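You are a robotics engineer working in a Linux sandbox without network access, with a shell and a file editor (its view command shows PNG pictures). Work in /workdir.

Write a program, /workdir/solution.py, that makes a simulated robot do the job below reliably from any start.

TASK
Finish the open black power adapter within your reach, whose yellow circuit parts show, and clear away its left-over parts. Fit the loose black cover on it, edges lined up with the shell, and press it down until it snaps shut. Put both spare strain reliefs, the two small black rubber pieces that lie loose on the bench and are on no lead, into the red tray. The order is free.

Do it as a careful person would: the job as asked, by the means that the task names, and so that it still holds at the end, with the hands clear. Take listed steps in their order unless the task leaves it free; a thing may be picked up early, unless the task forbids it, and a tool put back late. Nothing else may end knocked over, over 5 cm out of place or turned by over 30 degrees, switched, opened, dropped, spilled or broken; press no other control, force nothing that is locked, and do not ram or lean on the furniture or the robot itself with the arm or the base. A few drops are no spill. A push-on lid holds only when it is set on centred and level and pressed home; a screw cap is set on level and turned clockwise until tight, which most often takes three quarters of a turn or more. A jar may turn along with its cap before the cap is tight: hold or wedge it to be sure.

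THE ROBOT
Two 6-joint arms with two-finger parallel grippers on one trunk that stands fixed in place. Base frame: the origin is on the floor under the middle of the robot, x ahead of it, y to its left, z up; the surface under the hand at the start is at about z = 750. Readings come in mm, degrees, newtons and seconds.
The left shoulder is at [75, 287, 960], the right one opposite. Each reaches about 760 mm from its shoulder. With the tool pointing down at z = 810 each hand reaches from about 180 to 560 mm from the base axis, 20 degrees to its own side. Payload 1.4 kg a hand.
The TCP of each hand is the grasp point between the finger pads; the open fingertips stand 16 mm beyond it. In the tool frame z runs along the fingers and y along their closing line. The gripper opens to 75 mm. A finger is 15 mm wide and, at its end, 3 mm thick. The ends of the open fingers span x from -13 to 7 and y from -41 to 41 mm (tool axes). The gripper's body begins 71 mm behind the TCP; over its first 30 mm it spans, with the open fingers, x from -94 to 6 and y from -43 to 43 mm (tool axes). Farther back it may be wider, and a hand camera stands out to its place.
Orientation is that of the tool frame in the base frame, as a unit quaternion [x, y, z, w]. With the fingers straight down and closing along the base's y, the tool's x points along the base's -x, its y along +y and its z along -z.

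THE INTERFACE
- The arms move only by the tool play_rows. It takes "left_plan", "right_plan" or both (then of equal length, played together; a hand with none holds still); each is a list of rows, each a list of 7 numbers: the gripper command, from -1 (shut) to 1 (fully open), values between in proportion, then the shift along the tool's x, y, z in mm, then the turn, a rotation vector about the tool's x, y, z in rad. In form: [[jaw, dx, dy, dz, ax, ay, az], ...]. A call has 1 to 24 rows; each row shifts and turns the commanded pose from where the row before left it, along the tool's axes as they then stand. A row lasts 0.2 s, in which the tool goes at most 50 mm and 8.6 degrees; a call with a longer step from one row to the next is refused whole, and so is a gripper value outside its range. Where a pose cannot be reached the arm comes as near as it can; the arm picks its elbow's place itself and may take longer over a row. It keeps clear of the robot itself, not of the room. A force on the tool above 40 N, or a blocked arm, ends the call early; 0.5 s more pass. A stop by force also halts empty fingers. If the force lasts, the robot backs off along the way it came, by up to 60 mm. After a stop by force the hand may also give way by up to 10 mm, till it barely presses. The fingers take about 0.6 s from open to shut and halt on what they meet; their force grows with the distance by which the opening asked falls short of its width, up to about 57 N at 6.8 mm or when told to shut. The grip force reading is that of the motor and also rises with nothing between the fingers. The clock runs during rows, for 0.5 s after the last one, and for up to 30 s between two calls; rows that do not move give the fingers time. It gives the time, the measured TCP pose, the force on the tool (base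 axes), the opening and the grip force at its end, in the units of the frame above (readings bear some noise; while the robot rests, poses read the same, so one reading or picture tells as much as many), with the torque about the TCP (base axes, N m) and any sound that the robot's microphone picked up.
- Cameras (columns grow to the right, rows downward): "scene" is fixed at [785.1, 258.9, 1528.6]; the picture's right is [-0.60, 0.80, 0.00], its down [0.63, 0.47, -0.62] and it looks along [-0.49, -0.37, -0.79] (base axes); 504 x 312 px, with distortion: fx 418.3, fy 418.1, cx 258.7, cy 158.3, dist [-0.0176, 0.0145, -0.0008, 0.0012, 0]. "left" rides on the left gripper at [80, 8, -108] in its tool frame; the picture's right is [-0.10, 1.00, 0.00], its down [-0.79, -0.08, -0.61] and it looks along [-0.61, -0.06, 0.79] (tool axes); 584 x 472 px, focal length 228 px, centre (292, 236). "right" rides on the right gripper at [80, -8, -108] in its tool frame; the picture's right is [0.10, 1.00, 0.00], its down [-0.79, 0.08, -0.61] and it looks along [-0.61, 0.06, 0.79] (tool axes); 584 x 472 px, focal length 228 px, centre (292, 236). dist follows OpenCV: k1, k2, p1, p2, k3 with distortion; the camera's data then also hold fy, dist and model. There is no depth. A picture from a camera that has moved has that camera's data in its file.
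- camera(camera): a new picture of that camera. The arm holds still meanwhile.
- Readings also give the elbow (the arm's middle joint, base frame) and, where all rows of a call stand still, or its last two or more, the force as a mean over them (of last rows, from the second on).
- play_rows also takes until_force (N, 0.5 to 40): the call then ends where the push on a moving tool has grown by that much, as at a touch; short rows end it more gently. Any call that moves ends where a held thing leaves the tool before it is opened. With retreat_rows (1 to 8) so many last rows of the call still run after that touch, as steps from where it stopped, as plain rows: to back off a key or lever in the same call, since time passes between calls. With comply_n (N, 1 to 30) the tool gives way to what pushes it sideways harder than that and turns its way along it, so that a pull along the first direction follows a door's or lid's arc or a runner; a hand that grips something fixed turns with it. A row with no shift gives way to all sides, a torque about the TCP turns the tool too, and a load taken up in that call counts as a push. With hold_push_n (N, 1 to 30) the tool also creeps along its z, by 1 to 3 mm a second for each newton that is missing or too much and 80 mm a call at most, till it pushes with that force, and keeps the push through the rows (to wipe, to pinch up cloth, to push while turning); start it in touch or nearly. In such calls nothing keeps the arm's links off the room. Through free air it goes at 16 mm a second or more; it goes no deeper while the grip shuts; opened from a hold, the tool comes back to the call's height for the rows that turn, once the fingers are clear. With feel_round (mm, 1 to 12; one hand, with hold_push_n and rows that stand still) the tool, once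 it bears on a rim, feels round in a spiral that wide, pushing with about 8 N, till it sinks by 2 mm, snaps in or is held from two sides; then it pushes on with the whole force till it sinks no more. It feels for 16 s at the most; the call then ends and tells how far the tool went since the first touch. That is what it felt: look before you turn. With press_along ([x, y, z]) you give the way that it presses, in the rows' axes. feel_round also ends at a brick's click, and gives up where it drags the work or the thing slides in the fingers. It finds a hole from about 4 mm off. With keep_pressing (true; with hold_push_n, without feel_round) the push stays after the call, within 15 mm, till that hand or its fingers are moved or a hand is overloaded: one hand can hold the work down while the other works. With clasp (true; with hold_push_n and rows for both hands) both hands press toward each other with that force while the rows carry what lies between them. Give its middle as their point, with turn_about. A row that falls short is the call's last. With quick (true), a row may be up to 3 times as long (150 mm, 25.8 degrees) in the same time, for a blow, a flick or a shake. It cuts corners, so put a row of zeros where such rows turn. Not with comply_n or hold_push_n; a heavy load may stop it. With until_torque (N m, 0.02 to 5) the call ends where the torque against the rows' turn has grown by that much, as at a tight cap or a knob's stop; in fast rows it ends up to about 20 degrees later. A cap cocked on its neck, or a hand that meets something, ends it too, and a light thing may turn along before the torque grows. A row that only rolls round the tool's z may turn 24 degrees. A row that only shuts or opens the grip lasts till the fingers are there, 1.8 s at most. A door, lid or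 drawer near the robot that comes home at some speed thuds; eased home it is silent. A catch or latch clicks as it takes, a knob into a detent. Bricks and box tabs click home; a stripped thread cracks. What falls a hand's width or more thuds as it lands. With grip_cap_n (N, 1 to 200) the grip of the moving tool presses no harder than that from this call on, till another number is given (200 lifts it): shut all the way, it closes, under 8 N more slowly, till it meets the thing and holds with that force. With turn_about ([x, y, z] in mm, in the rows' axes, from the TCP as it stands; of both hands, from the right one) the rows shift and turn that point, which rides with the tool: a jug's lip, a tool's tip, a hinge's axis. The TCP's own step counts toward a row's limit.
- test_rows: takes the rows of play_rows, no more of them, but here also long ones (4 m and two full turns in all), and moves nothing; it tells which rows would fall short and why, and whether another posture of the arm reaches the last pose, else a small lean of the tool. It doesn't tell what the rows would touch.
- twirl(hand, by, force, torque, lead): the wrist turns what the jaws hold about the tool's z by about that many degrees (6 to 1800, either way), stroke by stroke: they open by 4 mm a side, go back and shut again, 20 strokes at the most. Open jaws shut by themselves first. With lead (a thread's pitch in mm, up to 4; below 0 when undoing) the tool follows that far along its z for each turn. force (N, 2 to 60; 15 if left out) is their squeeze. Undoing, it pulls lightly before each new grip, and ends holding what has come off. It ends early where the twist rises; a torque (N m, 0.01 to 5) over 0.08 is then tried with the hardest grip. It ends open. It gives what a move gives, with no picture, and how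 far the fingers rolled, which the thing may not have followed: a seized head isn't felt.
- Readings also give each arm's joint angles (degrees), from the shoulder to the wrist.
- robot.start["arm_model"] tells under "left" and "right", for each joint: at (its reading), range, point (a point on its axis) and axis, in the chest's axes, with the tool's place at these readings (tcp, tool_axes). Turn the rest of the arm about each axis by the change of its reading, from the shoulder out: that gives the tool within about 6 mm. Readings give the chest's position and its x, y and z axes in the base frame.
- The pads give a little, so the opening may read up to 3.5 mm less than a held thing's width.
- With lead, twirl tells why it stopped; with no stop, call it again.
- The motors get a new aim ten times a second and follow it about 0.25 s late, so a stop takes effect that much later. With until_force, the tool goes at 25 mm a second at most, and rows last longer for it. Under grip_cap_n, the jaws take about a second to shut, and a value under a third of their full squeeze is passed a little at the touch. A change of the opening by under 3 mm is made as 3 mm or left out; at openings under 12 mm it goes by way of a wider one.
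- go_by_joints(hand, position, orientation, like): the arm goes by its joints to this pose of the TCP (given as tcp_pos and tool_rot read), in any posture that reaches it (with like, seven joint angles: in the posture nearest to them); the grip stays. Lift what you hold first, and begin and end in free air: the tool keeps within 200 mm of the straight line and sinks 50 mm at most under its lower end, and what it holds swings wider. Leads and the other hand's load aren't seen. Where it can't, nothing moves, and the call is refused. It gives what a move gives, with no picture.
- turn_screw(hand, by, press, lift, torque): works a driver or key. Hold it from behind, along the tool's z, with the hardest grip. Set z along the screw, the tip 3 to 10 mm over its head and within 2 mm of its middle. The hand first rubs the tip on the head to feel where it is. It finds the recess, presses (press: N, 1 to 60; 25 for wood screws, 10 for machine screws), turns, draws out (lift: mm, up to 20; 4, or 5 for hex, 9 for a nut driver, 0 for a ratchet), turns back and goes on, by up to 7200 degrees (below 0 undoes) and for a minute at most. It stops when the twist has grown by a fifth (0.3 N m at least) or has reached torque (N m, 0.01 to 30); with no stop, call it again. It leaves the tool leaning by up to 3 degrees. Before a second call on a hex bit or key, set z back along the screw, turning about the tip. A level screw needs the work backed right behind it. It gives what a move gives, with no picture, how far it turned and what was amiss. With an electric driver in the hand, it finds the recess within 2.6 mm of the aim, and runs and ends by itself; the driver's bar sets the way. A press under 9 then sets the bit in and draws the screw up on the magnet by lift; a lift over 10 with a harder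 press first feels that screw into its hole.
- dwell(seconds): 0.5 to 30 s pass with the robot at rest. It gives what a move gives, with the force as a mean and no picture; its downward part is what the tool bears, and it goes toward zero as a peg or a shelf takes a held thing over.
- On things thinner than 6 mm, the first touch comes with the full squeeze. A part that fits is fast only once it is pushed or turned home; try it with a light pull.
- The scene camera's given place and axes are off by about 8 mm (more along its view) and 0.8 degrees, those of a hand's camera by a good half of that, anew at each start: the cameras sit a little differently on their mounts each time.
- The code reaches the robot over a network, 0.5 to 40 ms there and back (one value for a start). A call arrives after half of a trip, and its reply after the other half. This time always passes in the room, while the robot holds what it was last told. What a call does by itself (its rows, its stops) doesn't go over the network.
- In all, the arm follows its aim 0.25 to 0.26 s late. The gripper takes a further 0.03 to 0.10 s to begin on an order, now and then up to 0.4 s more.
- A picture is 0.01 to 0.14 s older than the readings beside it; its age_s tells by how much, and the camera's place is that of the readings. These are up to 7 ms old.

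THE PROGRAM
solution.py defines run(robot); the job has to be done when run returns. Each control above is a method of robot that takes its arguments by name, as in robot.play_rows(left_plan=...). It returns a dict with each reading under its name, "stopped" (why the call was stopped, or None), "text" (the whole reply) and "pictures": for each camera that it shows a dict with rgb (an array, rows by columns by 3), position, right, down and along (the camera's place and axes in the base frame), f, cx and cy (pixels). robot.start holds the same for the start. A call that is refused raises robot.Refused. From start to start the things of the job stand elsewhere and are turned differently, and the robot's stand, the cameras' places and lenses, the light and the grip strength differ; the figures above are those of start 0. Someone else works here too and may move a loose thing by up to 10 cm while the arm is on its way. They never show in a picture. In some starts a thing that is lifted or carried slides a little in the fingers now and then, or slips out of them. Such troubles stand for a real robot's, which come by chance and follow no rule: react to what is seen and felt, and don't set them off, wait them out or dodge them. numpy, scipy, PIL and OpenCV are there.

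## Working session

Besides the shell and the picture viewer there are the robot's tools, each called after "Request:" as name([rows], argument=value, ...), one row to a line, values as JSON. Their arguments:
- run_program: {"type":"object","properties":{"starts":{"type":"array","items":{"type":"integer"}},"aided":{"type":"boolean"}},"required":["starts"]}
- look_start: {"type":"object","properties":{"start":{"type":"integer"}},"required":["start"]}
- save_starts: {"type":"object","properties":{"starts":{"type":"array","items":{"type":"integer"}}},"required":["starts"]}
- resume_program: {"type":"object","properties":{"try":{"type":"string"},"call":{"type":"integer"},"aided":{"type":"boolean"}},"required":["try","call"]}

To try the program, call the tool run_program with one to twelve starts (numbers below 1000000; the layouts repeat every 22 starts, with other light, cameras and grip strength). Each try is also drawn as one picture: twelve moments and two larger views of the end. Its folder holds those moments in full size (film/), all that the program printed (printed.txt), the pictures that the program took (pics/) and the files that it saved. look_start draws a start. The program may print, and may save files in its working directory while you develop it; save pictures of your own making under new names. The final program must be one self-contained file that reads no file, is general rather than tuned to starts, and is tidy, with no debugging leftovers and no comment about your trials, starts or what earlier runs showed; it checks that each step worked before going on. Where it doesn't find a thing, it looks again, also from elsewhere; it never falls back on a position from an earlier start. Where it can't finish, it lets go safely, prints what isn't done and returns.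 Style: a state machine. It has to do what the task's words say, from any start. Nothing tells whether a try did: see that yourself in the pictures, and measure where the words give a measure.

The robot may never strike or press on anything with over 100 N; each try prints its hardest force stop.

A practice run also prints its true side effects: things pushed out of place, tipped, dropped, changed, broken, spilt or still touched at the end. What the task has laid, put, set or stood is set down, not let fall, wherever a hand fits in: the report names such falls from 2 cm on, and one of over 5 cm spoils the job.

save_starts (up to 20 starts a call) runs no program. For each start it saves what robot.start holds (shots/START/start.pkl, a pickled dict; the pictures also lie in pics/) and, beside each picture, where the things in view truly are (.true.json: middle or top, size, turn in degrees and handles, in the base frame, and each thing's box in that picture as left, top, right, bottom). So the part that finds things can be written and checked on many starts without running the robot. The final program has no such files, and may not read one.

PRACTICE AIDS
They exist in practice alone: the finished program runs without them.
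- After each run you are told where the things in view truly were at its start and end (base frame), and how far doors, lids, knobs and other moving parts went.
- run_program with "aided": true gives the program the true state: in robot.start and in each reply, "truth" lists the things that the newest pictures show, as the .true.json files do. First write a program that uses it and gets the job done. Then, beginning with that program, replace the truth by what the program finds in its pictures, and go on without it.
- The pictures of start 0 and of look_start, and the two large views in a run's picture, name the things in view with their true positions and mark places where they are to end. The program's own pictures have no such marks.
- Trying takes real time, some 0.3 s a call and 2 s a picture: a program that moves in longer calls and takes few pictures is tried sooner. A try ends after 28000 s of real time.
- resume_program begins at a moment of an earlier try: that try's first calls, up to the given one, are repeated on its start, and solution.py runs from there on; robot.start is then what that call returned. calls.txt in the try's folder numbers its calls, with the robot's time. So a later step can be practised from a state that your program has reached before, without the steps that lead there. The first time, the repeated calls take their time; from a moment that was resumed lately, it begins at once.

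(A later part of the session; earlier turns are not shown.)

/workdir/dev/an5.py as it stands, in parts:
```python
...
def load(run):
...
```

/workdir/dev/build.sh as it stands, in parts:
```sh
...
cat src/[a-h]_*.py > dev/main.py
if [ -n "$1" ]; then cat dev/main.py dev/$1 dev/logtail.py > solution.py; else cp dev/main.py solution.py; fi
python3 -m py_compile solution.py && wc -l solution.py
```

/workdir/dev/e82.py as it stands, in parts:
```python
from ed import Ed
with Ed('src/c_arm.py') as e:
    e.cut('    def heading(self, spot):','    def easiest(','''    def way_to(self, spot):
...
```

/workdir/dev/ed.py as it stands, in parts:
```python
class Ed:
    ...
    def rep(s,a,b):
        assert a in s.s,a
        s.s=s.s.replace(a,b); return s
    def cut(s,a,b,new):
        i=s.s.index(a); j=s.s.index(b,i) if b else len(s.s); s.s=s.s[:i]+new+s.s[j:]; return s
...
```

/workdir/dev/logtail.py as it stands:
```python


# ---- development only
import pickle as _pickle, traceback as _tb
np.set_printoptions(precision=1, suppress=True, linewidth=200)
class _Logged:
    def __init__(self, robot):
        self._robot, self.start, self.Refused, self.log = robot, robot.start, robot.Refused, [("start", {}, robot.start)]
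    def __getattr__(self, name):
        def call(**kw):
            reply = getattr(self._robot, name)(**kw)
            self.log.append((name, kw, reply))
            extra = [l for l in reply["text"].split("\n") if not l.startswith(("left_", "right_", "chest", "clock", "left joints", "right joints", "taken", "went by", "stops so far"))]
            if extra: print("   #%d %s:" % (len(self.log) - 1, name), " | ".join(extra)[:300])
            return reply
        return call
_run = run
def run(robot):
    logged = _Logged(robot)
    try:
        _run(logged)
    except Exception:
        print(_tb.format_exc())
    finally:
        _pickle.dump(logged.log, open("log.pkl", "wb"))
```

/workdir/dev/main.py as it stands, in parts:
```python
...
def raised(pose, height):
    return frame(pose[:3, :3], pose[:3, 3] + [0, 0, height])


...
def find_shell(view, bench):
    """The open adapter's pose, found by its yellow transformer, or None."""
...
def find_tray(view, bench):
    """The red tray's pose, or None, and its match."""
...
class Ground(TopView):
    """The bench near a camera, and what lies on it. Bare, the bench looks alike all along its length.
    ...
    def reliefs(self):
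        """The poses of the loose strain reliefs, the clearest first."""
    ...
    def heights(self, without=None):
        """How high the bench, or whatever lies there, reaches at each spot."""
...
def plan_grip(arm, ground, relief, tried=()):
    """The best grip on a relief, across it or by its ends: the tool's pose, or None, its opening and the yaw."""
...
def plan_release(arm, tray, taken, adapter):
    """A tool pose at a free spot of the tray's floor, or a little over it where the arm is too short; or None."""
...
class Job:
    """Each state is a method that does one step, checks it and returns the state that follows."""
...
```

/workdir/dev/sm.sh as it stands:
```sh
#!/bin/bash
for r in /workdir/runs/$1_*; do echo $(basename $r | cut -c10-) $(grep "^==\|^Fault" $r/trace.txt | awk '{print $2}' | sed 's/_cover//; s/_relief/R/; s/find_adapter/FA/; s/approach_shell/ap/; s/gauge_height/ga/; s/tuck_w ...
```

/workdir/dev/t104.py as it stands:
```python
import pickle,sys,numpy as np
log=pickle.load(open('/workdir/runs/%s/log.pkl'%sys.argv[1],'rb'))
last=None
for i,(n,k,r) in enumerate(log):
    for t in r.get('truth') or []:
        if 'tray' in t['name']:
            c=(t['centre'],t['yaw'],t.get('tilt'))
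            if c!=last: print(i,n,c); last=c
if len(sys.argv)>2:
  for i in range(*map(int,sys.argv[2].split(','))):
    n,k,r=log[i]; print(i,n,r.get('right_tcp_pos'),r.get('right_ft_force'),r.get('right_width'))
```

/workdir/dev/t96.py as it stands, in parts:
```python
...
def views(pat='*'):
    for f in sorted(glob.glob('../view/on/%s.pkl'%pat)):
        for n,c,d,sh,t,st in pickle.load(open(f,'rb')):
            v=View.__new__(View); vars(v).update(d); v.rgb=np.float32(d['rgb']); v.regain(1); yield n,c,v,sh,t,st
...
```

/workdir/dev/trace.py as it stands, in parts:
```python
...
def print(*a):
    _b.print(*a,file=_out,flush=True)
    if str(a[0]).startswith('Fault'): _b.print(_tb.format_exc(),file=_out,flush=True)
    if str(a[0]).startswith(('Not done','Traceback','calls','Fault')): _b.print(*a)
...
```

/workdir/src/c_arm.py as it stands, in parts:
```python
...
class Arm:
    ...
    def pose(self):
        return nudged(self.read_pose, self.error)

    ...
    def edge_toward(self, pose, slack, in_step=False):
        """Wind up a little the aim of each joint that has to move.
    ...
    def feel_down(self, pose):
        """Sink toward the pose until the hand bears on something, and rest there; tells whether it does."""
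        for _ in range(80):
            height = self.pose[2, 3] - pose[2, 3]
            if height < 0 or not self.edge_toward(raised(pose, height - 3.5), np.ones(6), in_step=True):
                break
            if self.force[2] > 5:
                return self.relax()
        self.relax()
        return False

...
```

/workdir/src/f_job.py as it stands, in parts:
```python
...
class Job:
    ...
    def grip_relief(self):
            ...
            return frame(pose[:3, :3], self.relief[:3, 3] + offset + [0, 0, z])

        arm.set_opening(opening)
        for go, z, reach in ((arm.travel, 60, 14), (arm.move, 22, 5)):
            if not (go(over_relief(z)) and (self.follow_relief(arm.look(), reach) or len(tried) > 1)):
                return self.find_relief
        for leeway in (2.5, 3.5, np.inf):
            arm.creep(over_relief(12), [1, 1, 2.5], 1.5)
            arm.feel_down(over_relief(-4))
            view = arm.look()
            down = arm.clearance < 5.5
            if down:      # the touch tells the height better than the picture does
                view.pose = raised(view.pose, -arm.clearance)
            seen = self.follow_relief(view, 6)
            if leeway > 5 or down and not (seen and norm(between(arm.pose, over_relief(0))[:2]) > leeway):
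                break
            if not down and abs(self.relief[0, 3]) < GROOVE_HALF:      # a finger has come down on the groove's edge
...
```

```bash
cd /workdir/dev; python3 t104.py 101_start310 352,436 | awk 'NR<14 || NR%5==0' | cut -c1-80; python3 - <<'E'
import pickle
log=pickle.load(open('/workdir/runs/101_start310/log.pkl','rb'))
print([t['centre'] for t in log[-2][2]['truth'] if 'spare' in t['name']], log[400][2]['right_joint angles'])
E
cat > t108.py <<'E'
import resource,pickle,numpy as np
def rss(n): print(n,resource.getrusage(resource.RUSAGE_SELF).ru_maxrss//1024,end=' | ')
from main import *
rss('import')
S=pickle.load(open('/workdir/shots/0/start.pkl','rb'))
class R: start=S; Refused=Exception
j=Job(R); rss('job'); v=j.views[j.right][0]
find_shell(j.views[j.left][0],j.bench); rss('shell')
g=Ground(v); rss('ground'); r=g.reliefs(); rss('reliefs'); g.heights(); rss('heights')
t,s=find_tray(v,j.bench); rss('tray')
if t is not None: plan_release(j.right,t,[],None); rss('release')
if r: plan_grip(j.right,g,r[0]); rss('grip')
g2=Ground(v); rss('ground2')
E
python3 t108.py
```

```text
0 start ([666.0, -82.0, 775.0], -133.0, 0)
292 play_rows ([668.0, -81.0, 775.0], -133.0, 0)
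294 play_rows ([669.0, -82.0, 775.0], -133.0, 0)
295 play_rows ([668.0, -82.0, 775.0], -133.0, 0)
363 play_rows ([669.0, -82.0, 775.0], -133.0, 0)
365 play_rows ([671.0, -81.0, 775.0], -132.0, 0)
374 play_rows ([670.0, -81.0, 775.0], -132.0, 0)
376 play_rows ([670.0, -82.0, 775.0], -132.0, 0)
377 play_rows ([669.0, -82.0, 775.0], -133.0, 0)
392 play_rows ([670.0, -82.0, 775.0], -133.0, 0)
393 play_rows ([670.0, -81.0, 775.0], -133.0, 0)
395 play_rows ([670.0, -82.0, 775.0], -133.0, 0)
399 play_rows ([669.0, -82.0, 775.0], -133.0, 0)
412 play_rows ([669.0, -82.0, 775.0], -133.0, 0)
424 play_rows ([669.0, -82.0, 775.0], -133.0, 0)
354 play_rows [669.7, -128.0, 786.2] [-4.2, -0.8, 1.0] 8.8
359 play_rows [669.9, -127.2, 777.8] [-5.5, -2.4, 1.5] 8.8
364 play_rows [671.1, -127.0, 777.5] [-0.5, -0.5, 2.3] 8.8
369 play_rows [673.4, -126.6, 777.9] [0.2, 1.0, 2.0] 8.8
374 play_rows [672.3, -127.1, 778.3] [-1.9, -0.6, -0.2] 8.8
379 play_rows [671.3, -126.2, 777.3] [-9.2, -2.8, 4.9] 8.8
384 play_rows [671.8, -126.1, 777.9] [5.9, 0.9, 2.2] 8.8
389 play_rows [670.8, -126.9, 777.3] [-9.7, -3.4, 2.8] 8.8
394 play_rows [672.8, -127.2, 777.7] [1.3, 0.0, 1.3] 8.8
399 play_rows [670.6, -127.5, 777.7] [-4.3, -1.5, 1.6] 8.8
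404 play_rows [671.8, -127.6, 777.3] [0.3, -0.1, 3.3] 8.8
409 play_rows [672.4, -126.6, 777.9] [4.4, 1.8, 1.7] 8.8
414 play_rows [670.6, -127.2, 777.3] [-1.8, -0.4, 1.8] 8.8
419 play_rows [673.0, -126.8, 778.0] [1.5, 0.6, -0.6] 8.8
424 play_rows [668.7, -127.2, 777.6] [-7.1, -2.4, 0.9] 8.8
429 play_rows [671.8, -127.4, 777.7] [-2.1, 0.2, 1.1] 8.8
434 play_rows [672.7, -126.7, 778.7] [-0.1, -0.5, -0.9] 21.0
[[664.0, -89.0, 758.0], [682.0, -123.0, 758.0]] [14.7, 65.3, 0.0, 60.1, 8.8, 84.6, -4.2]
import 77 | job 123 | shell 156 | ground 168 | reliefs 168 | heights 168 | tray 187 | release 187 | grip 188 | ground2 215 | 
```

```bash
cd /workdir/dev; grep -c "feel False" ../runs/101_*/trace.txt | tr '\n' ' ' | sed 's/..\/runs\/101_start//g; s/.trace.txt//g'; echo; grep -B3 "feel False" ../runs/101_*/trace.txt | cut -c18-130 | grep -v "tray (" | head -30; cat > e87.py <<'E'
from ed import Ed
with Ed('src/c_arm.py') as e:
    e.cut('        for _ in range(80):','            if self.force[2] > 5','''        aim = np.inf
        for _ in range(80):
            height = self.pose[2, 3] - pose[2, 3]
            aim = np.clip(aim - 0.5, height - 9, height - 3.5)      # it sinks on while the hand is held up
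            if height < 0 or not self.edge_toward(raised(pose, aim), np.ones(6), in_step=True):
                break
''')
with Ed('dev/logtail.py') as e:
    e.rep('''self.log.append((name, kw, reply))''','''self.log.append((name, kw, {k: v for k, v in reply.items() if k != "pictures" or "scene" in v}))''')
E
python3 e87.py; ./build.sh trace.py; for r in 314 312 318 308; do echo "--- $r"; W=120 ./tr.sh 101_start$r 200 | awk '/check_tray/{f=1} f' | grep -v "refit\|tray (\|release\|feel True"; done
```

```text
308:0 309:2 310:1 311:0 312:3 313:0 314:5 315:3 316:0 317:1 318:3 319:1 
309/trace.txt-  release [-30.   -0.    2.5] lean 39 bend 72
309/trace.txt-  release [-30.    6.    2.5] lean 31 bend 54
309/trace.txt:  feel False tip z 756.1

309/trace.txt-  release [-30.  -36.    2.5] lean 43 bend 71
309/trace.txt-  release [-30.  -36.    2.5] lean 43 bend 72
309/trace.txt:  feel False tip z 754.0

310/trace.txt-  release [30.  36.   2.5] lean 43 bend 54
310/trace.txt-  release [30.  30.   2.5] lean 43 bend 56
310/trace.txt:  feel False tip z 761.5

312/trace.txt-  plan lean 0 open 26 skew 0
312/trace.txt-  refit (-186.6 42.7 754.0 y14.9) c47 s1.00
312/trace.txt-  refit (-186.6 42.8 754.0 y15.1) c47 s0.90
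312/trace.txt:  feel False tip z 745.0

312/trace.txt-  #304 bottom True clear -5.0 in hand [ 9.3 -0.7]
312/trace.txt-  grip 9.0
312/trace.txt-== set_relief_aside #306
312/trace.txt:  feel False tip z 749.3

312/trace.txt-  release [ 48.  -18.    2.5] lean 12 bend 60
312/trace.txt-  release [ 48.  -18.    2.5] lean 12 bend 60
312/trace.txt:  feel False tip z 756.1

314/trace.txt-  release [-36.    6.    2.5] lean 28 bend 67
314/trace.txt-  release [-36.    6.    2.5] lean 27 bend 68
314/trace.txt:  feel False tip z 756.1

2021 solution.py
--- 314
== check_tray #195
== find_relief #200
  relief True (49.7 -13.0 760.0 y-105.0) right
== grip_relief #208
  plan lean 0 open 36 skew -90
  #242 bottom True clear 1.6 in hand [5.9 0.5]
  grip 20.2
== place_relief #244
  feel False tip z 756.1
== check_tray #279
== find_relief #283
  relief False (-143.0 182.1 754.0 y73.8) left
  relief True (-187.6 83.6 754.0 y-13.7) left
== grip_relief #302
  plan lean 0 open 26 skew 0
  creep failed [ 4.   1.6  0.3 -0.1  0.3  0.1] F-1.3
  feel False tip z 745.9
  #369 bottom True clear -3.7 in hand [11.6 -0.8]
  feel False tip z 745.7
  #403 bottom True clear -4.1 in hand [11.2  1.7]
  feel False tip z 746.5
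  #439 bottom True clear -3.4 in hand [10.1  1.8]
  grip 9.0
== set_relief_aside #441
  feel False tip z 749.7
== find_relief #469
  relief True (-111.0 -42.0 754.0 y-2.3) right
== grip_relief #475
  plan lean 0 open 26 skew -180
  unplaced #479
  unplaced #481
  unplaced #521
  #521 bottom True clear -0.2 in hand [ 4.2 -0.3]
  grip 9.2
== place_relief #523
== check_tray #558
calls 565 pictures 50
--- 312
== check_tray #168
== find_relief #173
  relief True (-48.0 -24.1 760.0 y40.9) right
== grip_relief #181
  plan lean 0 open 26 skew 0
  #210 bottom True clear 2.1 in hand [ 5.3 -0.1]
  #239 bottom True clear 1.5 in hand [6.  1.6]
  grip 9.0
== place_relief #241
== check_tray #265
== find_relief #269
  relief True (-186.5 44.1 754.0 y14.8) left
== grip_relief #274
  plan lean 0 open 26 skew 0
  feel False tip z 745.0
  #304 bottom True clear -5.0 in hand [ 9.3 -0.7]
  grip 9.0
== set_relief_aside #306
  feel False tip z 749.3
== find_relief #327
  relief True (-115.7 -83.4 754.0 y153.0) right
== grip_relief #333
  plan lean 0 open 26 skew 0
  unplaced #371
  #371 bottom True clear 1.1 in hand [ 7.5 -1.4]
  grip 9.0
== place_relief #373
  feel False tip z 756.1
== check_tray #391
calls 398 pictures 43
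--- 318
== check_tray #195
== find_relief #200
  relief True (19.1 -130.6 760.0 y-78.6) right
== grip_relief #208
  plan lean 0 open 26 skew -180
  #241 bottom True clear 1.0 in hand [ 2.9 -0.5]
  grip 9.2
== place_relief #243
  feel False tip z 755.5
== check_tray #261
== find_relief #265
  relief True (-158.9 13.7 754.0 y-60.9) left
== grip_relief #270
  plan lean 0 open 26 skew 0
  #313 bottom True clear -3.0 in hand [11.4 -1.5]
  #345 bottom True clear -3.0 in hand [ 7.8 -1.7]
  grip 8.8
== set_relief_aside #347
  feel False tip z 748.5
== find_relief #367
  relief True (-117.0 -115.8 754.0 y-177.7) right
== grip_relief #373
  plan lean 0 open 26 skew 0
  unplaced #377
  unplaced #379
  unplaced #407
  #407 bottom True clear -0.7 in hand [7.6 0.4]
  grip 9.2
== place_relief #409
  feel False tip z 754.3
== check_tray #428
calls 435 pictures 45
--- 308
== check_tray #208
== find_relief #213
  relief True (-25.6 -140.8 760.0 y119.2) right
== grip_relief #221
  plan lean 0 open 26 skew 0
  #260 bottom True clear 1.5 in hand [ 7.6 -0.3]
  grip 9.0
== place_relief #262
== check_tray #297
== find_relief #301
  relief True (-177.4 -65.6 754.0 y-176.6) right
== grip_relief #305
  plan lean 0 open 26 skew 0
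  unplaced #309
  unplaced #311
  unplaced #342
  #342 bottom True clear 3.5 in hand [ 5.7 -1.1]
  unplaced #366
  #366 bottom True clear 3.5 in hand [ 3.5 -0.5]
  unplaced #390
  #390 bottom True clear 3.4 in hand [ 5.4 -3.5]
  grip 9.2
== place_relief #392
== check_tray #421
calls 428 pictures 42
```

```bash
cd /workdir/dev; sed -i 's/arm.feel_down(over_relief(-4))/arm.feel_down(over_relief(-9))/' ../src/f_job.py; ./build.sh trace.py; grep -l "left the\|slipped\|leaves" ../runs/*/trace.txt | cut -d/ -f3 | tr '\n' ' '; grep -h "left the\|slipped\|leaves" ../runs/*/trace.txt | cut -c1-140 | sed 's/#[0-9]*//' | sort | uniq -c | head -5
```

```text
2021 solution.py
081_start257 081_start259 094_start265       1     play_rows: stopped in row 2 (right hand): the held thing left the tool; the commanded pose is now the measured one
      1     play_rows: stopped in row 3 (right hand): the held thing left the tool; the commanded pose is now the measured one
      2     play_rows: stopped in row 6 (left hand): the held thing left the tool; the commanded pose is now the measured one
```

Request:
run_program(starts=[320,321,322,323,324,325,326,327,328,329], aided=true)

```text
start 320: the program ran to its end; ended at 369 s after 375 calls; force stops 0; side effects: none; picture: runs/102_start320/film.png
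truly, at the start (base frame, mm): closed power adapter middle [453.0, 49.0, 772.0], turned -133.0 degrees; spare strain relief middle [396.0, -25.0, 753.0], turned -25.0 degrees; red reject tray middle [557.0, -112.0, 775.0], turned -128.0 degrees; spare strain relief middle [366.0, 14.0, 760.0], turned 119.0 degrees; white rag middle [185.0, -96.0, 762.0], its own corners [[270.0, -76.0, 760.0], [216.0, -102.0, 753.0], [156.0, -191.0, 758.0], [103.0, -5.0, 742.0]], 49% lying open; strain relief middle [400.0, 77.0, 773.0], turned -133.0 degrees; output lead middle [384.0, 134.0, 756.0]; white rag middle [330.0, -329.0, 764.0], its own corners [[411.0, -293.0, 755.0], [351.0, -317.0, 751.0], [230.0, -387.0, 753.0], [329.0, -207.0, 751.0]], 40% lying open; coiled lead middle [436.0, 215.0, 755.0], turned 47.0 degrees; plug lead middle [460.0, 261.0, 752.0]; adapter cover middle [523.0, 113.0, 765.0], turned -135.0 degrees; barrel plug middle [512.0, 295.0, 755.0], turned -135.0 degrees; aluminium profile middle [672.0, -205.0, 770.0], turned -133.0 degrees
truly, at the end (base frame, mm): closed power adapter middle [454.0, 50.0, 772.0], turned -133.0 degrees; spare strain relief middle [512.0, -136.0, 758.0], turned -137.0 degrees; red reject tray middle [557.0, -112.0, 775.0], turned -128.0 degrees; spare strain relief middle [550.0, -128.0, 758.0], turned 110.0 degrees; white rag middle [330.0, -329.0, 764.0], its own corners [[411.0, -293.0, 755.0], [351.0, -317.0, 751.0], [230.0, -387.0, 753.0], [329.0, -207.0, 751.0]], 40% lying open; white rag middle [185.0, -96.0, 762.0], its own corners [[270.0, -76.0, 760.0], [216.0, -102.0, 753.0], [156.0, -191.0, 758.0], [103.0, -5.0, 742.0]], 49% lying open; plug lead middle [460.0, 261.0, 752.0]; coiled lead middle [436.0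, 215.0, 755.0], turned 47.0 degrees; barrel plug middle [512.0, 295.0, 755.0], turned -135.0 degrees; adapter cover middle [454.0, 50.0, 784.0], turned -133.0 degrees; strain relief middle [401.0, 77.0, 773.0], turned -132.0 degrees; output lead middle [384.0, 134.0, 756.0]; aluminium profile middle [672.0, -205.0, 770.0], turned -133.0 degrees
truly, parts that move: desk fan vanes turns from 0 (shut) to 180 (open) degrees: -0 at the start, -0 to -0 on the way, -0 at the end; desk fan speed dial turns from 0 (shut) to 120 (open) degrees: 0 at the start, 0 to 0 on the way, 0 at the end
calls 376 pictures 42

start 321: the program ran to its end; ended at 421 s after 462 calls; force stops 0; side effects: none; picture: runs/102_start321/film.png
truly, at the start (base frame, mm): closed power adapter middle [559.0, 14.0, 772.0], turned -133.0 degrees; spare strain relief middle [408.0, -8.0, 754.0], turned -3.0 degrees; red reject tray middle [659.0, -160.0, 775.0], turned -135.0 degrees; spare strain relief middle [451.0, -39.0, 760.0], turned 113.0 degrees; white rag middle [291.0, -131.0, 762.0], its own corners [[376.0, -111.0, 760.0], [322.0, -137.0, 753.0], [262.0, -226.0, 758.0], [209.0, -41.0, 742.0]], 49% lying open; strain relief middle [506.0, 41.0, 773.0], turned -133.0 degrees; white rag middle [436.0, -364.0, 764.0], its own corners [[517.0, -328.0, 755.0], [457.0, -353.0, 751.0], [336.0, -423.0, 753.0], [435.0, -242.0, 751.0]], 40% lying open; output lead middle [490.0, 99.0, 756.0]; coiled lead middle [542.0, 180.0, 755.0], turned 47.0 degrees; plug lead middle [566.0, 226.0, 752.0]; adapter cover middle [629.0, 78.0, 765.0], turned -135.0 degrees
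truly, at the end (base frame, mm): closed power adapter middle [564.0, 8.0, 772.0], turned -133.0 degrees; spare strain relief middle [680.0, -204.0, 758.0], turned -79.0 degrees; red reject tray middle [665.0, -159.0, 775.0], turned -134.0 degrees; spare strain relief middle [652.0, -171.0, 758.0], turned 103.0 degrees; white rag middle [291.0, -131.0, 762.0], its own corners [[376.0, -111.0, 760.0], [322.0, -137.0, 753.0], [262.0, -226.0, 758.0], [209.0, -41.0, 742.0]], 49% lying open; white rag middle [436.0, -364.0, 764.0], its own corners [[517.0, -328.0, 755.0], [457.0, -353.0, 751.0], [336.0, -423.0, 753.0], [435.0, -242.0, 751.0]], 40% lying open; strain relief middle [511.0, 36.0, 773.0], turned -137.0 degrees; adapter cover middle [564.0, 8.0, 785.0], turned -133.0 degrees
truly, parts that move: desk fan vanes turns from 0 (shut) to 180 (open) degrees: -0 at the start, -0 to -0 on the way, -0 at the end
calls 463 pictures 41

start 322: the program ran to its end; ended at 376 s after 399 calls; force stops 0; side effects: none; picture: runs/102_start322/film.png
truly, at the start (base frame, mm): closed power adapter middle [489.0, -57.0, 772.0], turned -133.0 degrees; spare strain relief middle [292.0, -112.0, 754.0], turned -8.0 degrees; red reject tray middle [656.0, -150.0, 775.0], turned -133.0 degrees; spare strain relief middle [440.0, -171.0, 760.0], turned -17.0 degrees; white rag middle [220.0, -202.0, 762.0], its own corners [[306.0, -182.0, 760.0], [252.0, -208.0, 753.0], [191.0, -297.0, 758.0], [138.0, -111.0, 742.0]], 49% lying open; output lead middle [420.0, 28.0, 756.0]; strain relief middle [435.0, -29.0, 773.0], turned -133.0 degrees; coiled lead middle [471.0, 109.0, 755.0], turned 47.0 degrees; plug lead middle [496.0, 155.0, 752.0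]; white rag middle [366.0, -435.0, 764.0], its own corners [[446.0, -399.0, 755.0], [387.0, -423.0, 751.0], [265.0, -493.0, 753.0], [365.0, -313.0, 751.0]], 40% lying open; adapter cover middle [559.0, 7.0, 765.0], turned -135.0 degrees; barrel plug middle [547.0, 189.0, 755.0], turned -135.0 degrees
truly, at the end (base frame, mm): closed power adapter middle [489.0, -58.0, 772.0], turned -133.0 degrees; spare strain relief middle [683.0, -195.0, 758.0], turned -80.0 degrees; red reject tray middle [661.0, -149.0, 775.0], turned -133.0 degrees; spare strain relief middle [655.0, -158.0, 758.0], turned -75.0 degrees; white rag middle [220.0, -202.0, 762.0], its own corners [[306.0, -182.0, 760.0], [252.0, -208.0, 753.0], [191.0, -297.0, 758.0], [138.0, -111.0, 742.0]], 49% lying open; white rag middle [366.0, -435.0, 764.0], its own corners [[446.0, -399.0, 755.0], [387.0, -423.0, 751.0], [265.0, -493.0, 753.0], [365.0, -313.0, 751.0]], 40% lying open; adapter cover middle [489.0, -58.0, 784.0], turned -133.0 degrees; strain relief middle [436.0, -30.0, 773.0], turned -133.0 degrees; output lead middle [420.0, 28.0, 756.0]
truly, parts that move: desk fan vanes turns from 0 (shut) to 180 (open) degrees: -0 at the start, -0 to -0 on the way, -0 at the end; desk fan speed dial turns from 0 (shut) to 120 (open) degrees: 0 at the start, 0 to 0 on the way, 0 at the end
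calls 400 pictures 44

start 323: the program ran to its end; ended at 330 s after 345 calls; force stops 0; side effects: none; picture: runs/102_start323/film.png
truly, at the start (base frame, mm): closed power adapter middle [524.0, 49.0, 772.0], turned -133.0 degrees; spare strain relief middle [444.0, -61.0, 753.0], turned -63.0 degrees; red reject tray middle [573.0, -136.0, 775.0], turned 46.0 degrees; spare strain relief middle [487.0, -55.0, 760.0], turned 50.0 degrees; white rag middle [256.0, -96.0, 762.0], its own corners [[341.0, -76.0, 760.0], [287.0, -102.0, 753.0], [226.0, -191.0, 758.0], [174.0, -5.0, 742.0]], 49% lying open; white rag middle [401.0, -329.0, 764.0], its own corners [[482.0, -293.0, 755.0], [422.0, -317.0, 751.0], [301.0, -387.0, 753.0], [400.0, -207.0, 751.0]], 40% lying open; desk fan middle [484.0, 684.0, 879.0], turned 130.0 degrees; desk fan vanes middle [523.0, 717.0, 932.0], turned to -0.0 degrees (shut 0.0, open 180.0); strain relief middle [471.0, 77.0, 773.0], turned -133.0 degrees; plug lead middle [531.0, 261.0, 752.0]; desk fan cord middle [295.0, 771.0, 727.0]; coiled lead middle [506.0, 215.0, 755.0], turned 47.0 degrees; output lead middle [455.0, 134.0, 756.0]; barrel plug middle [582.0, 295.0, 755.0], turned -135.0 degrees
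truly, at the end (base frame, mm): closed power adapter middle [527.0, 47.0, 772.0], turned -133.0 degrees; spare strain relief middle [543.0, -159.0, 758.0], turned -5.0 degrees; red reject tray middle [573.0, -136.0, 775.0], turned 46.0 degrees; spare strain relief middle [566.0, -150.0, 758.0], turned -71.0 degrees; white rag middle [401.0, -329.0, 764.0], its own corners [[482.0, -293.0, 755.0], [422.0, -317.0, 751.0], [301.0, -387.0, 753.0], [400.0, -207.0, 751.0]], 40% lying open; white rag middle [256.0, -96.0, 762.0], its own corners [[341.0, -76.0, 760.0], [287.0, -102.0, 753.0], [226.0, -191.0, 758.0], [174.0, -5.0, 742.0]], 49% lying open; adapter cover middle [527.0, 47.0, 784.0], turned -133.0 degrees; strain relief middle [474.0, 75.0, 773.0], turned -134.0 degrees; plug lead middle [531.0, 261.0, 752.0]; coiled lead middle [506.0, 215.0, 755.0], turned 47.0 degrees
truly, parts that move: desk fan vanes turns from 0 (shut) to 180 (open) degrees: -0 at the start, -0 to -0 on the way, -0 at the end
calls 346 pictures 38

start 324: the program ran to its end; ended at 323 s after 352 calls; force stops 0; side effects: none; picture: runs/102_start324/film.png
truly, at the start (base frame, mm): closed power adapter middle [453.0, 49.0, 772.0], turned -133.0 degrees; spare strain relief middle [342.0, 81.0, 754.0], turned 174.0 degrees; red reject tray middle [537.0, -113.0, 775.0], turned -135.0 degrees; spare strain relief middle [441.0, -71.0, 760.0], turned 138.0 degrees; strain relief middle [400.0, 77.0, 773.0], turned -133.0 degrees; output lead middle [384.0, 134.0, 756.0]; white rag middle [185.0, -96.0, 762.0], its own corners [[270.0, -76.0, 760.0], [216.0, -102.0, 753.0], [156.0, -191.0, 758.0], [103.0, -5.0, 742.0]], 49% lying open; coiled lead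 middle [436.0, 215.0, 755.0], turned 47.0 degrees; white rag middle [330.0, -329.0, 764.0], its own corners [[411.0, -293.0, 755.0], [351.0, -317.0, 751.0], [230.0, -387.0, 753.0], [329.0, -207.0, 751.0]], 40% lying open; plug lead middle [460.0, 261.0, 752.0]; adapter cover middle [523.0, 113.0, 765.0], turned -135.0 degrees; barrel plug middle [512.0, 295.0, 755.0], turned -135.0 degrees; aluminium profile middle [672.0, -205.0, 770.0], turned -133.0 degrees
truly, at the end (base frame, mm): closed power adapter middle [453.0, 49.0, 772.0], turned -133.0 degrees; spare strain relief middle [545.0, -112.0, 758.0], turned 112.0 degrees; red reject tray middle [537.0, -113.0, 775.0], turned -135.0 degrees; spare strain relief middle [519.0, -139.0, 758.0], turned 23.0 degrees; white rag middle [330.0, -329.0, 764.0], its own corners [[411.0, -293.0, 755.0], [351.0, -317.0, 751.0], [230.0, -387.0, 753.0], [329.0, -207.0, 751.0]], 40% lying open; white rag middle [185.0, -96.0, 762.0], its own corners [[270.0, -76.0, 760.0], [216.0, -102.0, 753.0], [156.0, -191.0, 758.0], [103.0, -5.0, 742.0]], 49% lying open; plug lead middle [460.0, 261.0, 752.0]; adapter cover middle [453.0, 49.0, 785.0], turned -133.0 degrees; coiled lead middle [436.0, 215.0, 755.0], turned 47.0 degrees; barrel plug middle [512.0, 295.0, 755.0], turned -135.0 degrees; strain relief middle [400.0, 77.0, 773.0], turned -133.0 degrees; aluminium profile middle [672.0, -205.0, 770.0], turned -133.0 degrees; output lead middle [384.0, 135.0, 756.0]
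truly, parts that move: desk fan vanes turns from 0 (shut) to 180 (open) degrees: -0 at the start, -0 to -0 on the way, -0 at the end; desk fan speed dial turns from 0 (shut) to 120 (open) degrees: 0 at the start, 0 to 0 on the way, 0 at the end
calls 353 pictures 40

start 325: the program ran to its end; ended at 322 s after 329 calls; force stops 0; side effects: none; picture: runs/102_start325/film.png
truly, at the start (base frame, mm): closed power adapter middle [524.0, 49.0, 772.0], turned -133.0 degrees; spare strain relief middle [365.0, 45.0, 754.0], turned -124.0 degrees; red reject tray middle [580.0, -129.0, 775.0], turned 46.0 degrees; spare strain relief middle [449.0, 8.0, 760.0], turned -20.0 degrees; white rag middle [256.0, -96.0, 762.0], its own corners [[341.0, -76.0, 760.0], [287.0, -102.0, 753.0], [226.0, -191.0, 758.0], [174.0, -5.0, 742.0]], 49% lying open; output lead middle [455.0, 134.0, 756.0]; strain relief middle [471.0, 77.0, 773.0], turned -133.0 degrees; white rag middle [401.0, -329.0, 764.0], its own corners [[482.0, -293.0, 755.0], [422.0, -317.0, 751.0], [301.0, -387.0, 753.0], [400.0, -207.0, 751.0]], 40% lying open; coiled lead middle [506.0, 215.0, 755.0], turned 47.0 degrees; plug lead middle [531.0, 261.0, 752.0]; adapter cover middle [594.0, 113.0, 765.0], turned -135.0 degrees; barrel plug middle [582.0, 295.0, 755.0], turned -135.0 degrees
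truly, at the end (base frame, mm): closed power adapter middle [525.0, 50.0, 772.0], turned -133.0 degrees; spare strain relief middle [545.0, -150.0, 758.0], turned -70.0 degrees; red reject tray middle [580.0, -129.0, 775.0], turned 46.0 degrees; spare strain relief middle [571.0, -142.0, 758.0], turned -71.0 degrees; white rag middle [401.0, -329.0, 764.0], its own corners [[482.0, -293.0, 755.0], [422.0, -317.0, 751.0], [301.0, -387.0, 753.0], [400.0, -207.0, 751.0]], 40% lying open; white rag middle [256.0, -96.0, 762.0], its own corners [[341.0, -76.0, 760.0], [287.0, -102.0, 753.0], [226.0, -191.0, 758.0], [174.0, -5.0, 742.0]], 49% lying open; adapter cover middle [525.0, 50.0, 784.0], turned -133.0 degrees; plug lead middle [531.0, 261.0, 752.0]; strain relief middle [471.0, 77.0, 773.0], turned -132.0 degrees; coiled lead middle [506.0, 215.0, 755.0], turned 47.0 degrees
truly, parts that move: desk fan vanes turns from 0 (shut) to 180 (open) degrees: -0 at the start, -0 to -0 on the way, -0 at the end
calls 330 pictures 37

start 326: the program ran to its end; ended at 337 s after 354 calls; force stops 0; side effects: none; picture: runs/102_start326/film.png
truly, at the start (base frame, mm): closed power adapter middle [489.0, 14.0, 772.0], turned -133.0 degrees; spare strain relief middle [289.0, 18.0, 754.0], turned -85.0 degrees; red reject tray middle [590.0, -153.0, 775.0], turned 49.0 degrees; spare strain relief middle [419.0, -39.0, 760.0], turned -54.0 degrees; white rag middle [220.0, -131.0, 762.0], its own corners [[306.0, -111.0, 760.0], [252.0, -137.0, 753.0], [191.0, -226.0, 758.0], [138.0, -41.0, 742.0]], 49% lying open; output lead middle [420.0, 99.0, 756.0]; white rag middle [366.0, -364.0, 764.0], its own corners [[446.0, -328.0,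 755.0], [387.0, -353.0, 751.0], [265.0, -423.0, 753.0], [365.0, -242.0, 751.0]], 40% lying open; strain relief middle [435.0, 41.0, 773.0], turned -133.0 degrees; coiled lead middle [471.0, 180.0, 755.0], turned 47.0 degrees; plug lead middle [496.0, 226.0, 752.0]; adapter cover middle [559.0, 78.0, 765.0], turned -135.0 degrees; barrel plug middle [547.0, 260.0, 755.0], turned -135.0 degrees
truly, at the end (base frame, mm): closed power adapter middle [488.0, 14.0, 772.0], turned -133.0 degrees; spare strain relief middle [587.0, -186.0, 758.0], turned -76.0 degrees; red reject tray middle [594.0, -152.0, 775.0], turned 49.0 degrees; spare strain relief middle [581.0, -161.0, 758.0], turned -75.0 degrees; white rag middle [366.0, -364.0, 764.0], its own corners [[446.0, -328.0, 755.0], [387.0, -353.0, 751.0], [265.0, -423.0, 753.0], [365.0, -242.0, 751.0]], 40% lying open; white rag middle [220.0, -131.0, 762.0], its own corners [[306.0, -111.0, 760.0], [252.0, -137.0, 753.0], [191.0, -226.0, 758.0], [138.0, -41.0, 742.0]], 49% lying open; adapter cover middle [488.0, 14.0, 784.0], turned -133.0 degrees; strain relief middle [435.0, 42.0, 773.0], turned -133.0 degrees; plug lead middle [496.0, 226.0, 752.0]; coiled lead middle [471.0, 180.0, 755.0], turned 47.0 degrees; barrel plug middle [547.0, 260.0, 755.0], turned -135.0 degrees; output lead middle [419.0, 99.0, 756.0]
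truly, parts that move: desk fan speed dial turns from 0 (shut) to 120 (open) degrees: 0 at the start, 0 to 0 on the way, 0 at the end; desk fan vanes turns from 0 (shut) to 180 (open) degrees: -0 at the start, -0 to -0 on the way, -0 at the end
calls 355 pictures 39

start 327: the program ran to its end; ended at 438 s after 453 calls; force stops 0; side effects: none; picture: runs/102_start327/film.png
truly, at the start (base frame, mm): closed power adapter middle [489.0, 84.0, 772.0], turned -133.0 degrees; spare strain relief middle [398.0, 120.0, 754.0], turned -19.0 degrees; red reject tray middle [564.0, -71.0, 775.0], turned 44.0 degrees; spare strain relief middle [404.0, -96.0, 760.0], turned 32.0 degrees; white rag middle [220.0, -60.0, 762.0], its own corners [[306.0, -40.0, 760.0], [252.0, -66.0, 753.0], [191.0, -156.0, 758.0], [138.0, 30.0, 742.0]], 49% lying open; strain relief middle [435.0, 112.0, 773.0], turned -133.0 degrees; output lead middle [419.0, 170.0, 756.0]; coiled lead middle [471.0, 250.0, 755.0], turned 47.0 degrees; white rag middle [366.0, -293.0, 764.0], its own corners [[446.0, -257.0, 755.0], [387.0, -282.0, 751.0], [265.0, -352.0, 753.0], [365.0, -171.0, 751.0]], 40% lying open; adapter cover middle [559.0, 149.0, 765.0], turned -135.0 degrees; plug lead middle [496.0, 296.0, 752.0]; barrel plug middle [547.0, 330.0, 755.0], turned -135.0 degrees
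truly, at the end (base frame, mm): closed power adapter middle [489.0, 85.0, 772.0], turned -133.0 degrees; spare strain relief middle [529.0, -94.0, 758.0], turned -63.0 degrees; red reject tray middle [566.0, -71.0, 775.0], turned 44.0 degrees; spare strain relief middle [554.0, -86.0, 758.0], turned -64.0 degrees; white rag middle [366.0, -293.0, 764.0], its own corners [[446.0, -257.0, 755.0], [387.0, -282.0, 751.0], [265.0, -352.0, 753.0], [365.0, -171.0, 751.0]], 40% lying open; white rag middle [220.0, -60.0, 762.0], its own corners [[306.0, -40.0, 760.0], [252.0, -66.0, 753.0], [191.0, -156.0, 758.0], [138.0, 30.0, 742.0]], 49% lying open; plug lead middle [496.0, 296.0, 752.0]; coiled lead middle [471.0, 250.0, 755.0], turned 47.0 degrees; barrel plug middle [547.0, 330.0, 755.0], turned -135.0 degrees; output lead middle [419.0, 170.0, 756.0]; adapter cover middle [489.0, 85.0, 784.0], turned -133.0 degrees
truly, parts that move: desk fan vanes turns from 0 (shut) to 180 (open) degrees: -0 at the start, -0 to -0 on the way, -0 at the end
calls 454 pictures 46

start 328: the program ran to its end; ended at 443 s after 462 calls; force stops 0; side effects: none; picture: runs/102_start328/film.png
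truly, at the start (base frame, mm): closed power adapter middle [453.0, 49.0, 772.0], turned -133.0 degrees; spare strain relief middle [376.0, 169.0, 754.0], turned -77.0 degrees; red reject tray middle [544.0, -127.0, 775.0], turned -134.0 degrees; spare strain relief middle [396.0, 12.0, 760.0], turned -29.0 degrees; white rag middle [185.0, -96.0, 762.0], its own corners [[270.0, -76.0, 760.0], [216.0, -102.0, 753.0], [155.0, -191.0, 758.0], [103.0, -5.0, 742.0]], 49% lying open; strain relief middle [400.0, 77.0, 773.0], turned -133.0 degrees; output lead middle [384.0, 134.0, 756.0]; coiled lead middle [436.0, 215.0, 755.0], turned 47.0 degrees; plug lead middle [460.0, 261.0, 752.0]; adapter cover middle [523.0, 113.0, 765.0], turned -135.0 degrees; white rag middle [330.0, -329.0, 764.0], its own corners [[411.0, -293.0, 755.0], [351.0, -317.0, 751.0], [230.0, -387.0, 753.0], [329.0, -207.0, 751.0]], 40% lying open; barrel plug middle [512.0, 295.0, 755.0], turned -135.0 degrees
truly, at the end (base frame, mm): closed power adapter middle [453.0, 49.0, 772.0], turned -133.0 degrees; spare strain relief middle [519.0, -147.0, 758.0], turned 113.0 degrees; red reject tray middle [545.0, -129.0, 775.0], turned -133.0 degrees; spare strain relief middle [549.0, -129.0, 758.0], turned -71.0 degrees; white rag middle [330.0, -329.0, 764.0], its own corners [[411.0, -293.0, 755.0], [351.0, -317.0, 751.0], [230.0, -387.0, 753.0], [329.0, -207.0, 751.0]], 40% lying open; white rag middle [185.0, -96.0, 762.0], its own corners [[270.0, -76.0, 760.0], [216.0, -102.0, 753.0], [155.0, -191.0, 758.0], [103.0, -5.0, 742.0]], 49% lying open; plug lead middle [461.0, 263.0, 752.0]; coiled lead middle [437.0, 217.0, 755.0], turned 48.0 degrees; adapter cover middle [453.0, 49.0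, 784.0], turned -133.0 degrees; barrel plug middle [513.0, 296.0, 755.0], turned -136.0 degrees; strain relief middle [400.0, 77.0, 774.0], turned -131.0 degrees; output lead middle [386.0, 135.0, 756.0]; aluminium profile middle [672.0, -205.0, 770.0], turned -133.0 degrees
truly, parts that move: desk fan vanes turns from 0 (shut) to 180 (open) degrees: -0 at the start, -0 to -0 on the way, -0 at the end; desk fan speed dial turns from 0 (shut) to 120 (open) degrees: 0 at the start, 0 to 0 on the way, 0 at the end
calls 463 pictures 44

start 329: the program ran to its end; ended at 309 s after 325 calls; force stops 0; side effects: none; picture: runs/102_start329/film.png
truly, at the start (base frame, mm): closed power adapter middle [524.0, 49.0, 772.0], turned -133.0 degrees; spare strain relief middle [335.0, -8.0, 754.0], turned -90.0 degrees; red reject tray middle [527.0, -218.0, 775.0], turned 134.0 degrees; spare strain relief middle [410.0, -117.0, 760.0], turned 123.0 degrees; white rag middle [256.0, -96.0, 762.0], its own corners [[341.0, -76.0, 760.0], [287.0, -102.0, 753.0], [226.0, -191.0, 758.0], [174.0, -5.0, 742.0]], 49% lying open; white rag middle [401.0, -329.0, 764.0], its own corners [[482.0, -293.0, 755.0], [422.0, -317.0, 751.0], [301.0, -387.0, 753.0], [400.0, -207.0, 751.0]], 40% lying open; strain relief middle [471.0, 77.0, 773.0], turned -133.0 degrees; desk fan middle [484.0, 684.0, 879.0], turned 130.0 degrees; desk fan vanes middle [523.0, 717.0, 932.0], turned to -0.0 degrees (shut 0.0, open 180.0); output lead middle [455.0, 134.0, 756.0]; plug lead middle [531.0, 261.0, 752.0]; coiled lead middle [506.0, 215.0, 755.0], turned 47.0 degrees; barrel plug middle [582.0, 295.0, 755.0], turned -135.0 degrees; desk fan cord middle [295.0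, 771.0, 727.0]; adapter cover middle [594.0, 113.0, 765.0], turned -135.0 degrees
truly, at the end (base frame, mm): closed power adapter middle [524.0, 49.0, 772.0], turned -133.0 degrees; spare strain relief middle [498.0, -222.0, 758.0], turned -80.0 degrees; red reject tray middle [528.0, -222.0, 775.0], turned 134.0 degrees; spare strain relief middle [536.0, -221.0, 758.0], turned 104.0 degrees; white rag middle [401.0, -329.0, 764.0], its own corners [[482.0, -293.0, 755.0], [422.0, -317.0, 751.0], [301.0, -387.0, 753.0], [400.0, -207.0, 751.0]], 40% lying open; white rag middle [256.0, -96.0, 762.0], its own corners [[341.0, -76.0, 760.0], [287.0, -102.0, 753.0], [226.0, -191.0, 758.0], [174.0, -5.0, 742.0]], 49% lying open; plug lead middle [531.0, 261.0, 752.0]; adapter cover middle [524.0, 49.0, 784.0], turned -133.0 degrees; coiled lead middle [506.0, 215.0, 755.0], turned 47.0 degrees; strain relief middle [471.0, 77.0, 773.0], turned -133.0 degrees
truly, parts that move: desk fan vanes turns from 0 (shut) to 180 (open) degrees: -0 at the start, -0 to -0 on the way, -0 at the end
calls 326 pictures 38
```

```bash
cd /workdir; dev/sm.sh 102
```

```text
320 [A] [P] ct [R] [R] | bottoms 2
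321 [A] square slide check [P] ct [R] [R] | bottoms 3
322 [A] [P] ct [R] [R] | bottoms 2
323 [A] [P] ct [R] [R] | bottoms 2
324 [A] [P] ct [R] [R] | bottoms 2
325 [A] [P] ct [R] [R] | bottoms 2
326 [A] [P] ct [R] [R] | bottoms 2
327 [A] [P] ct [R] findR gripR setR_aside [R] | bottoms 4
328 [A] [P] ct [R] findR gripR setR_aside [R] | bottoms 4
329 [A] [P] ct [R] [R] | bottoms 2
```

```bash
cd /workdir; cp -r src src_102; ls; ls dev | head -100; cat dev/build.sh; wc -l src/*
```

```text
__pycache__
dev
pics
runs
shots
solution.py
src
src_081
src_094
src_098
src_101
src_102
start0
view
A.pkl
D.pkl
__pycache__
an1.py
an2.py
an3.py
an4.py
an5.py
an6.py
an7.py
an8.py
build.sh
cal1.pkl
cal1.py
cal2.pkl
cal2.py
cal3.py
cal4.pkl
cal4.py
cmdtrack.py
e1.py
e2.py
e3.py
e4.py
e5.py
e82.py
e83.py
e84.py
e85.py
e86.py
e87.py
ed.py
kin.py
lead.py
lead2.py
lib0.py
logtail.py
main.py
mont.py
off.py
plot.py
q.sh
queue.txt
rect.py
rel.py
res.py
show.py
sm.sh
src_old1
src_old2
src_old3
starts.pkl
t1.py
t10.py
t100.py
t101.py
t102.py
t103.py
t104.py
t105.py
t106.py
t107.py
t108.py
t11.py
t12.py
t13.py
t14.py
t15.py
t16.py
t17.py
t18.py
t19.py
t2.py
t20.py
t21.py
t22.py
t23.py
t24.py
t25.py
t26.py
t27.py
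t28.py
t29.py
t3.py
t30.py
t31.py
t32.py
t33.py
t34.py
t35.py
t36.py
t37.py
t38.py
t39.py
t4.py
t40.py
t41.py
t42.py
t43.py
t44.py
#!/bin/bash
# build.sh [tail file]
cd /workdir
cat src/[a-h]_*.py > dev/main.py
if [ -n "$1" ]; then cat dev/main.py dev/$1 dev/logtail.py > solution.py; else cp dev/main.py solution.py; fi
python3 -m py_compile solution.py && wc -l solution.py
  180 src/a_base.py
  370 src/b_vision.py
  339 src/c_arm.py
  185 src/d_things.py
  214 src/e_reliefs.py
  606 src/f_job.py
 1894 total
```

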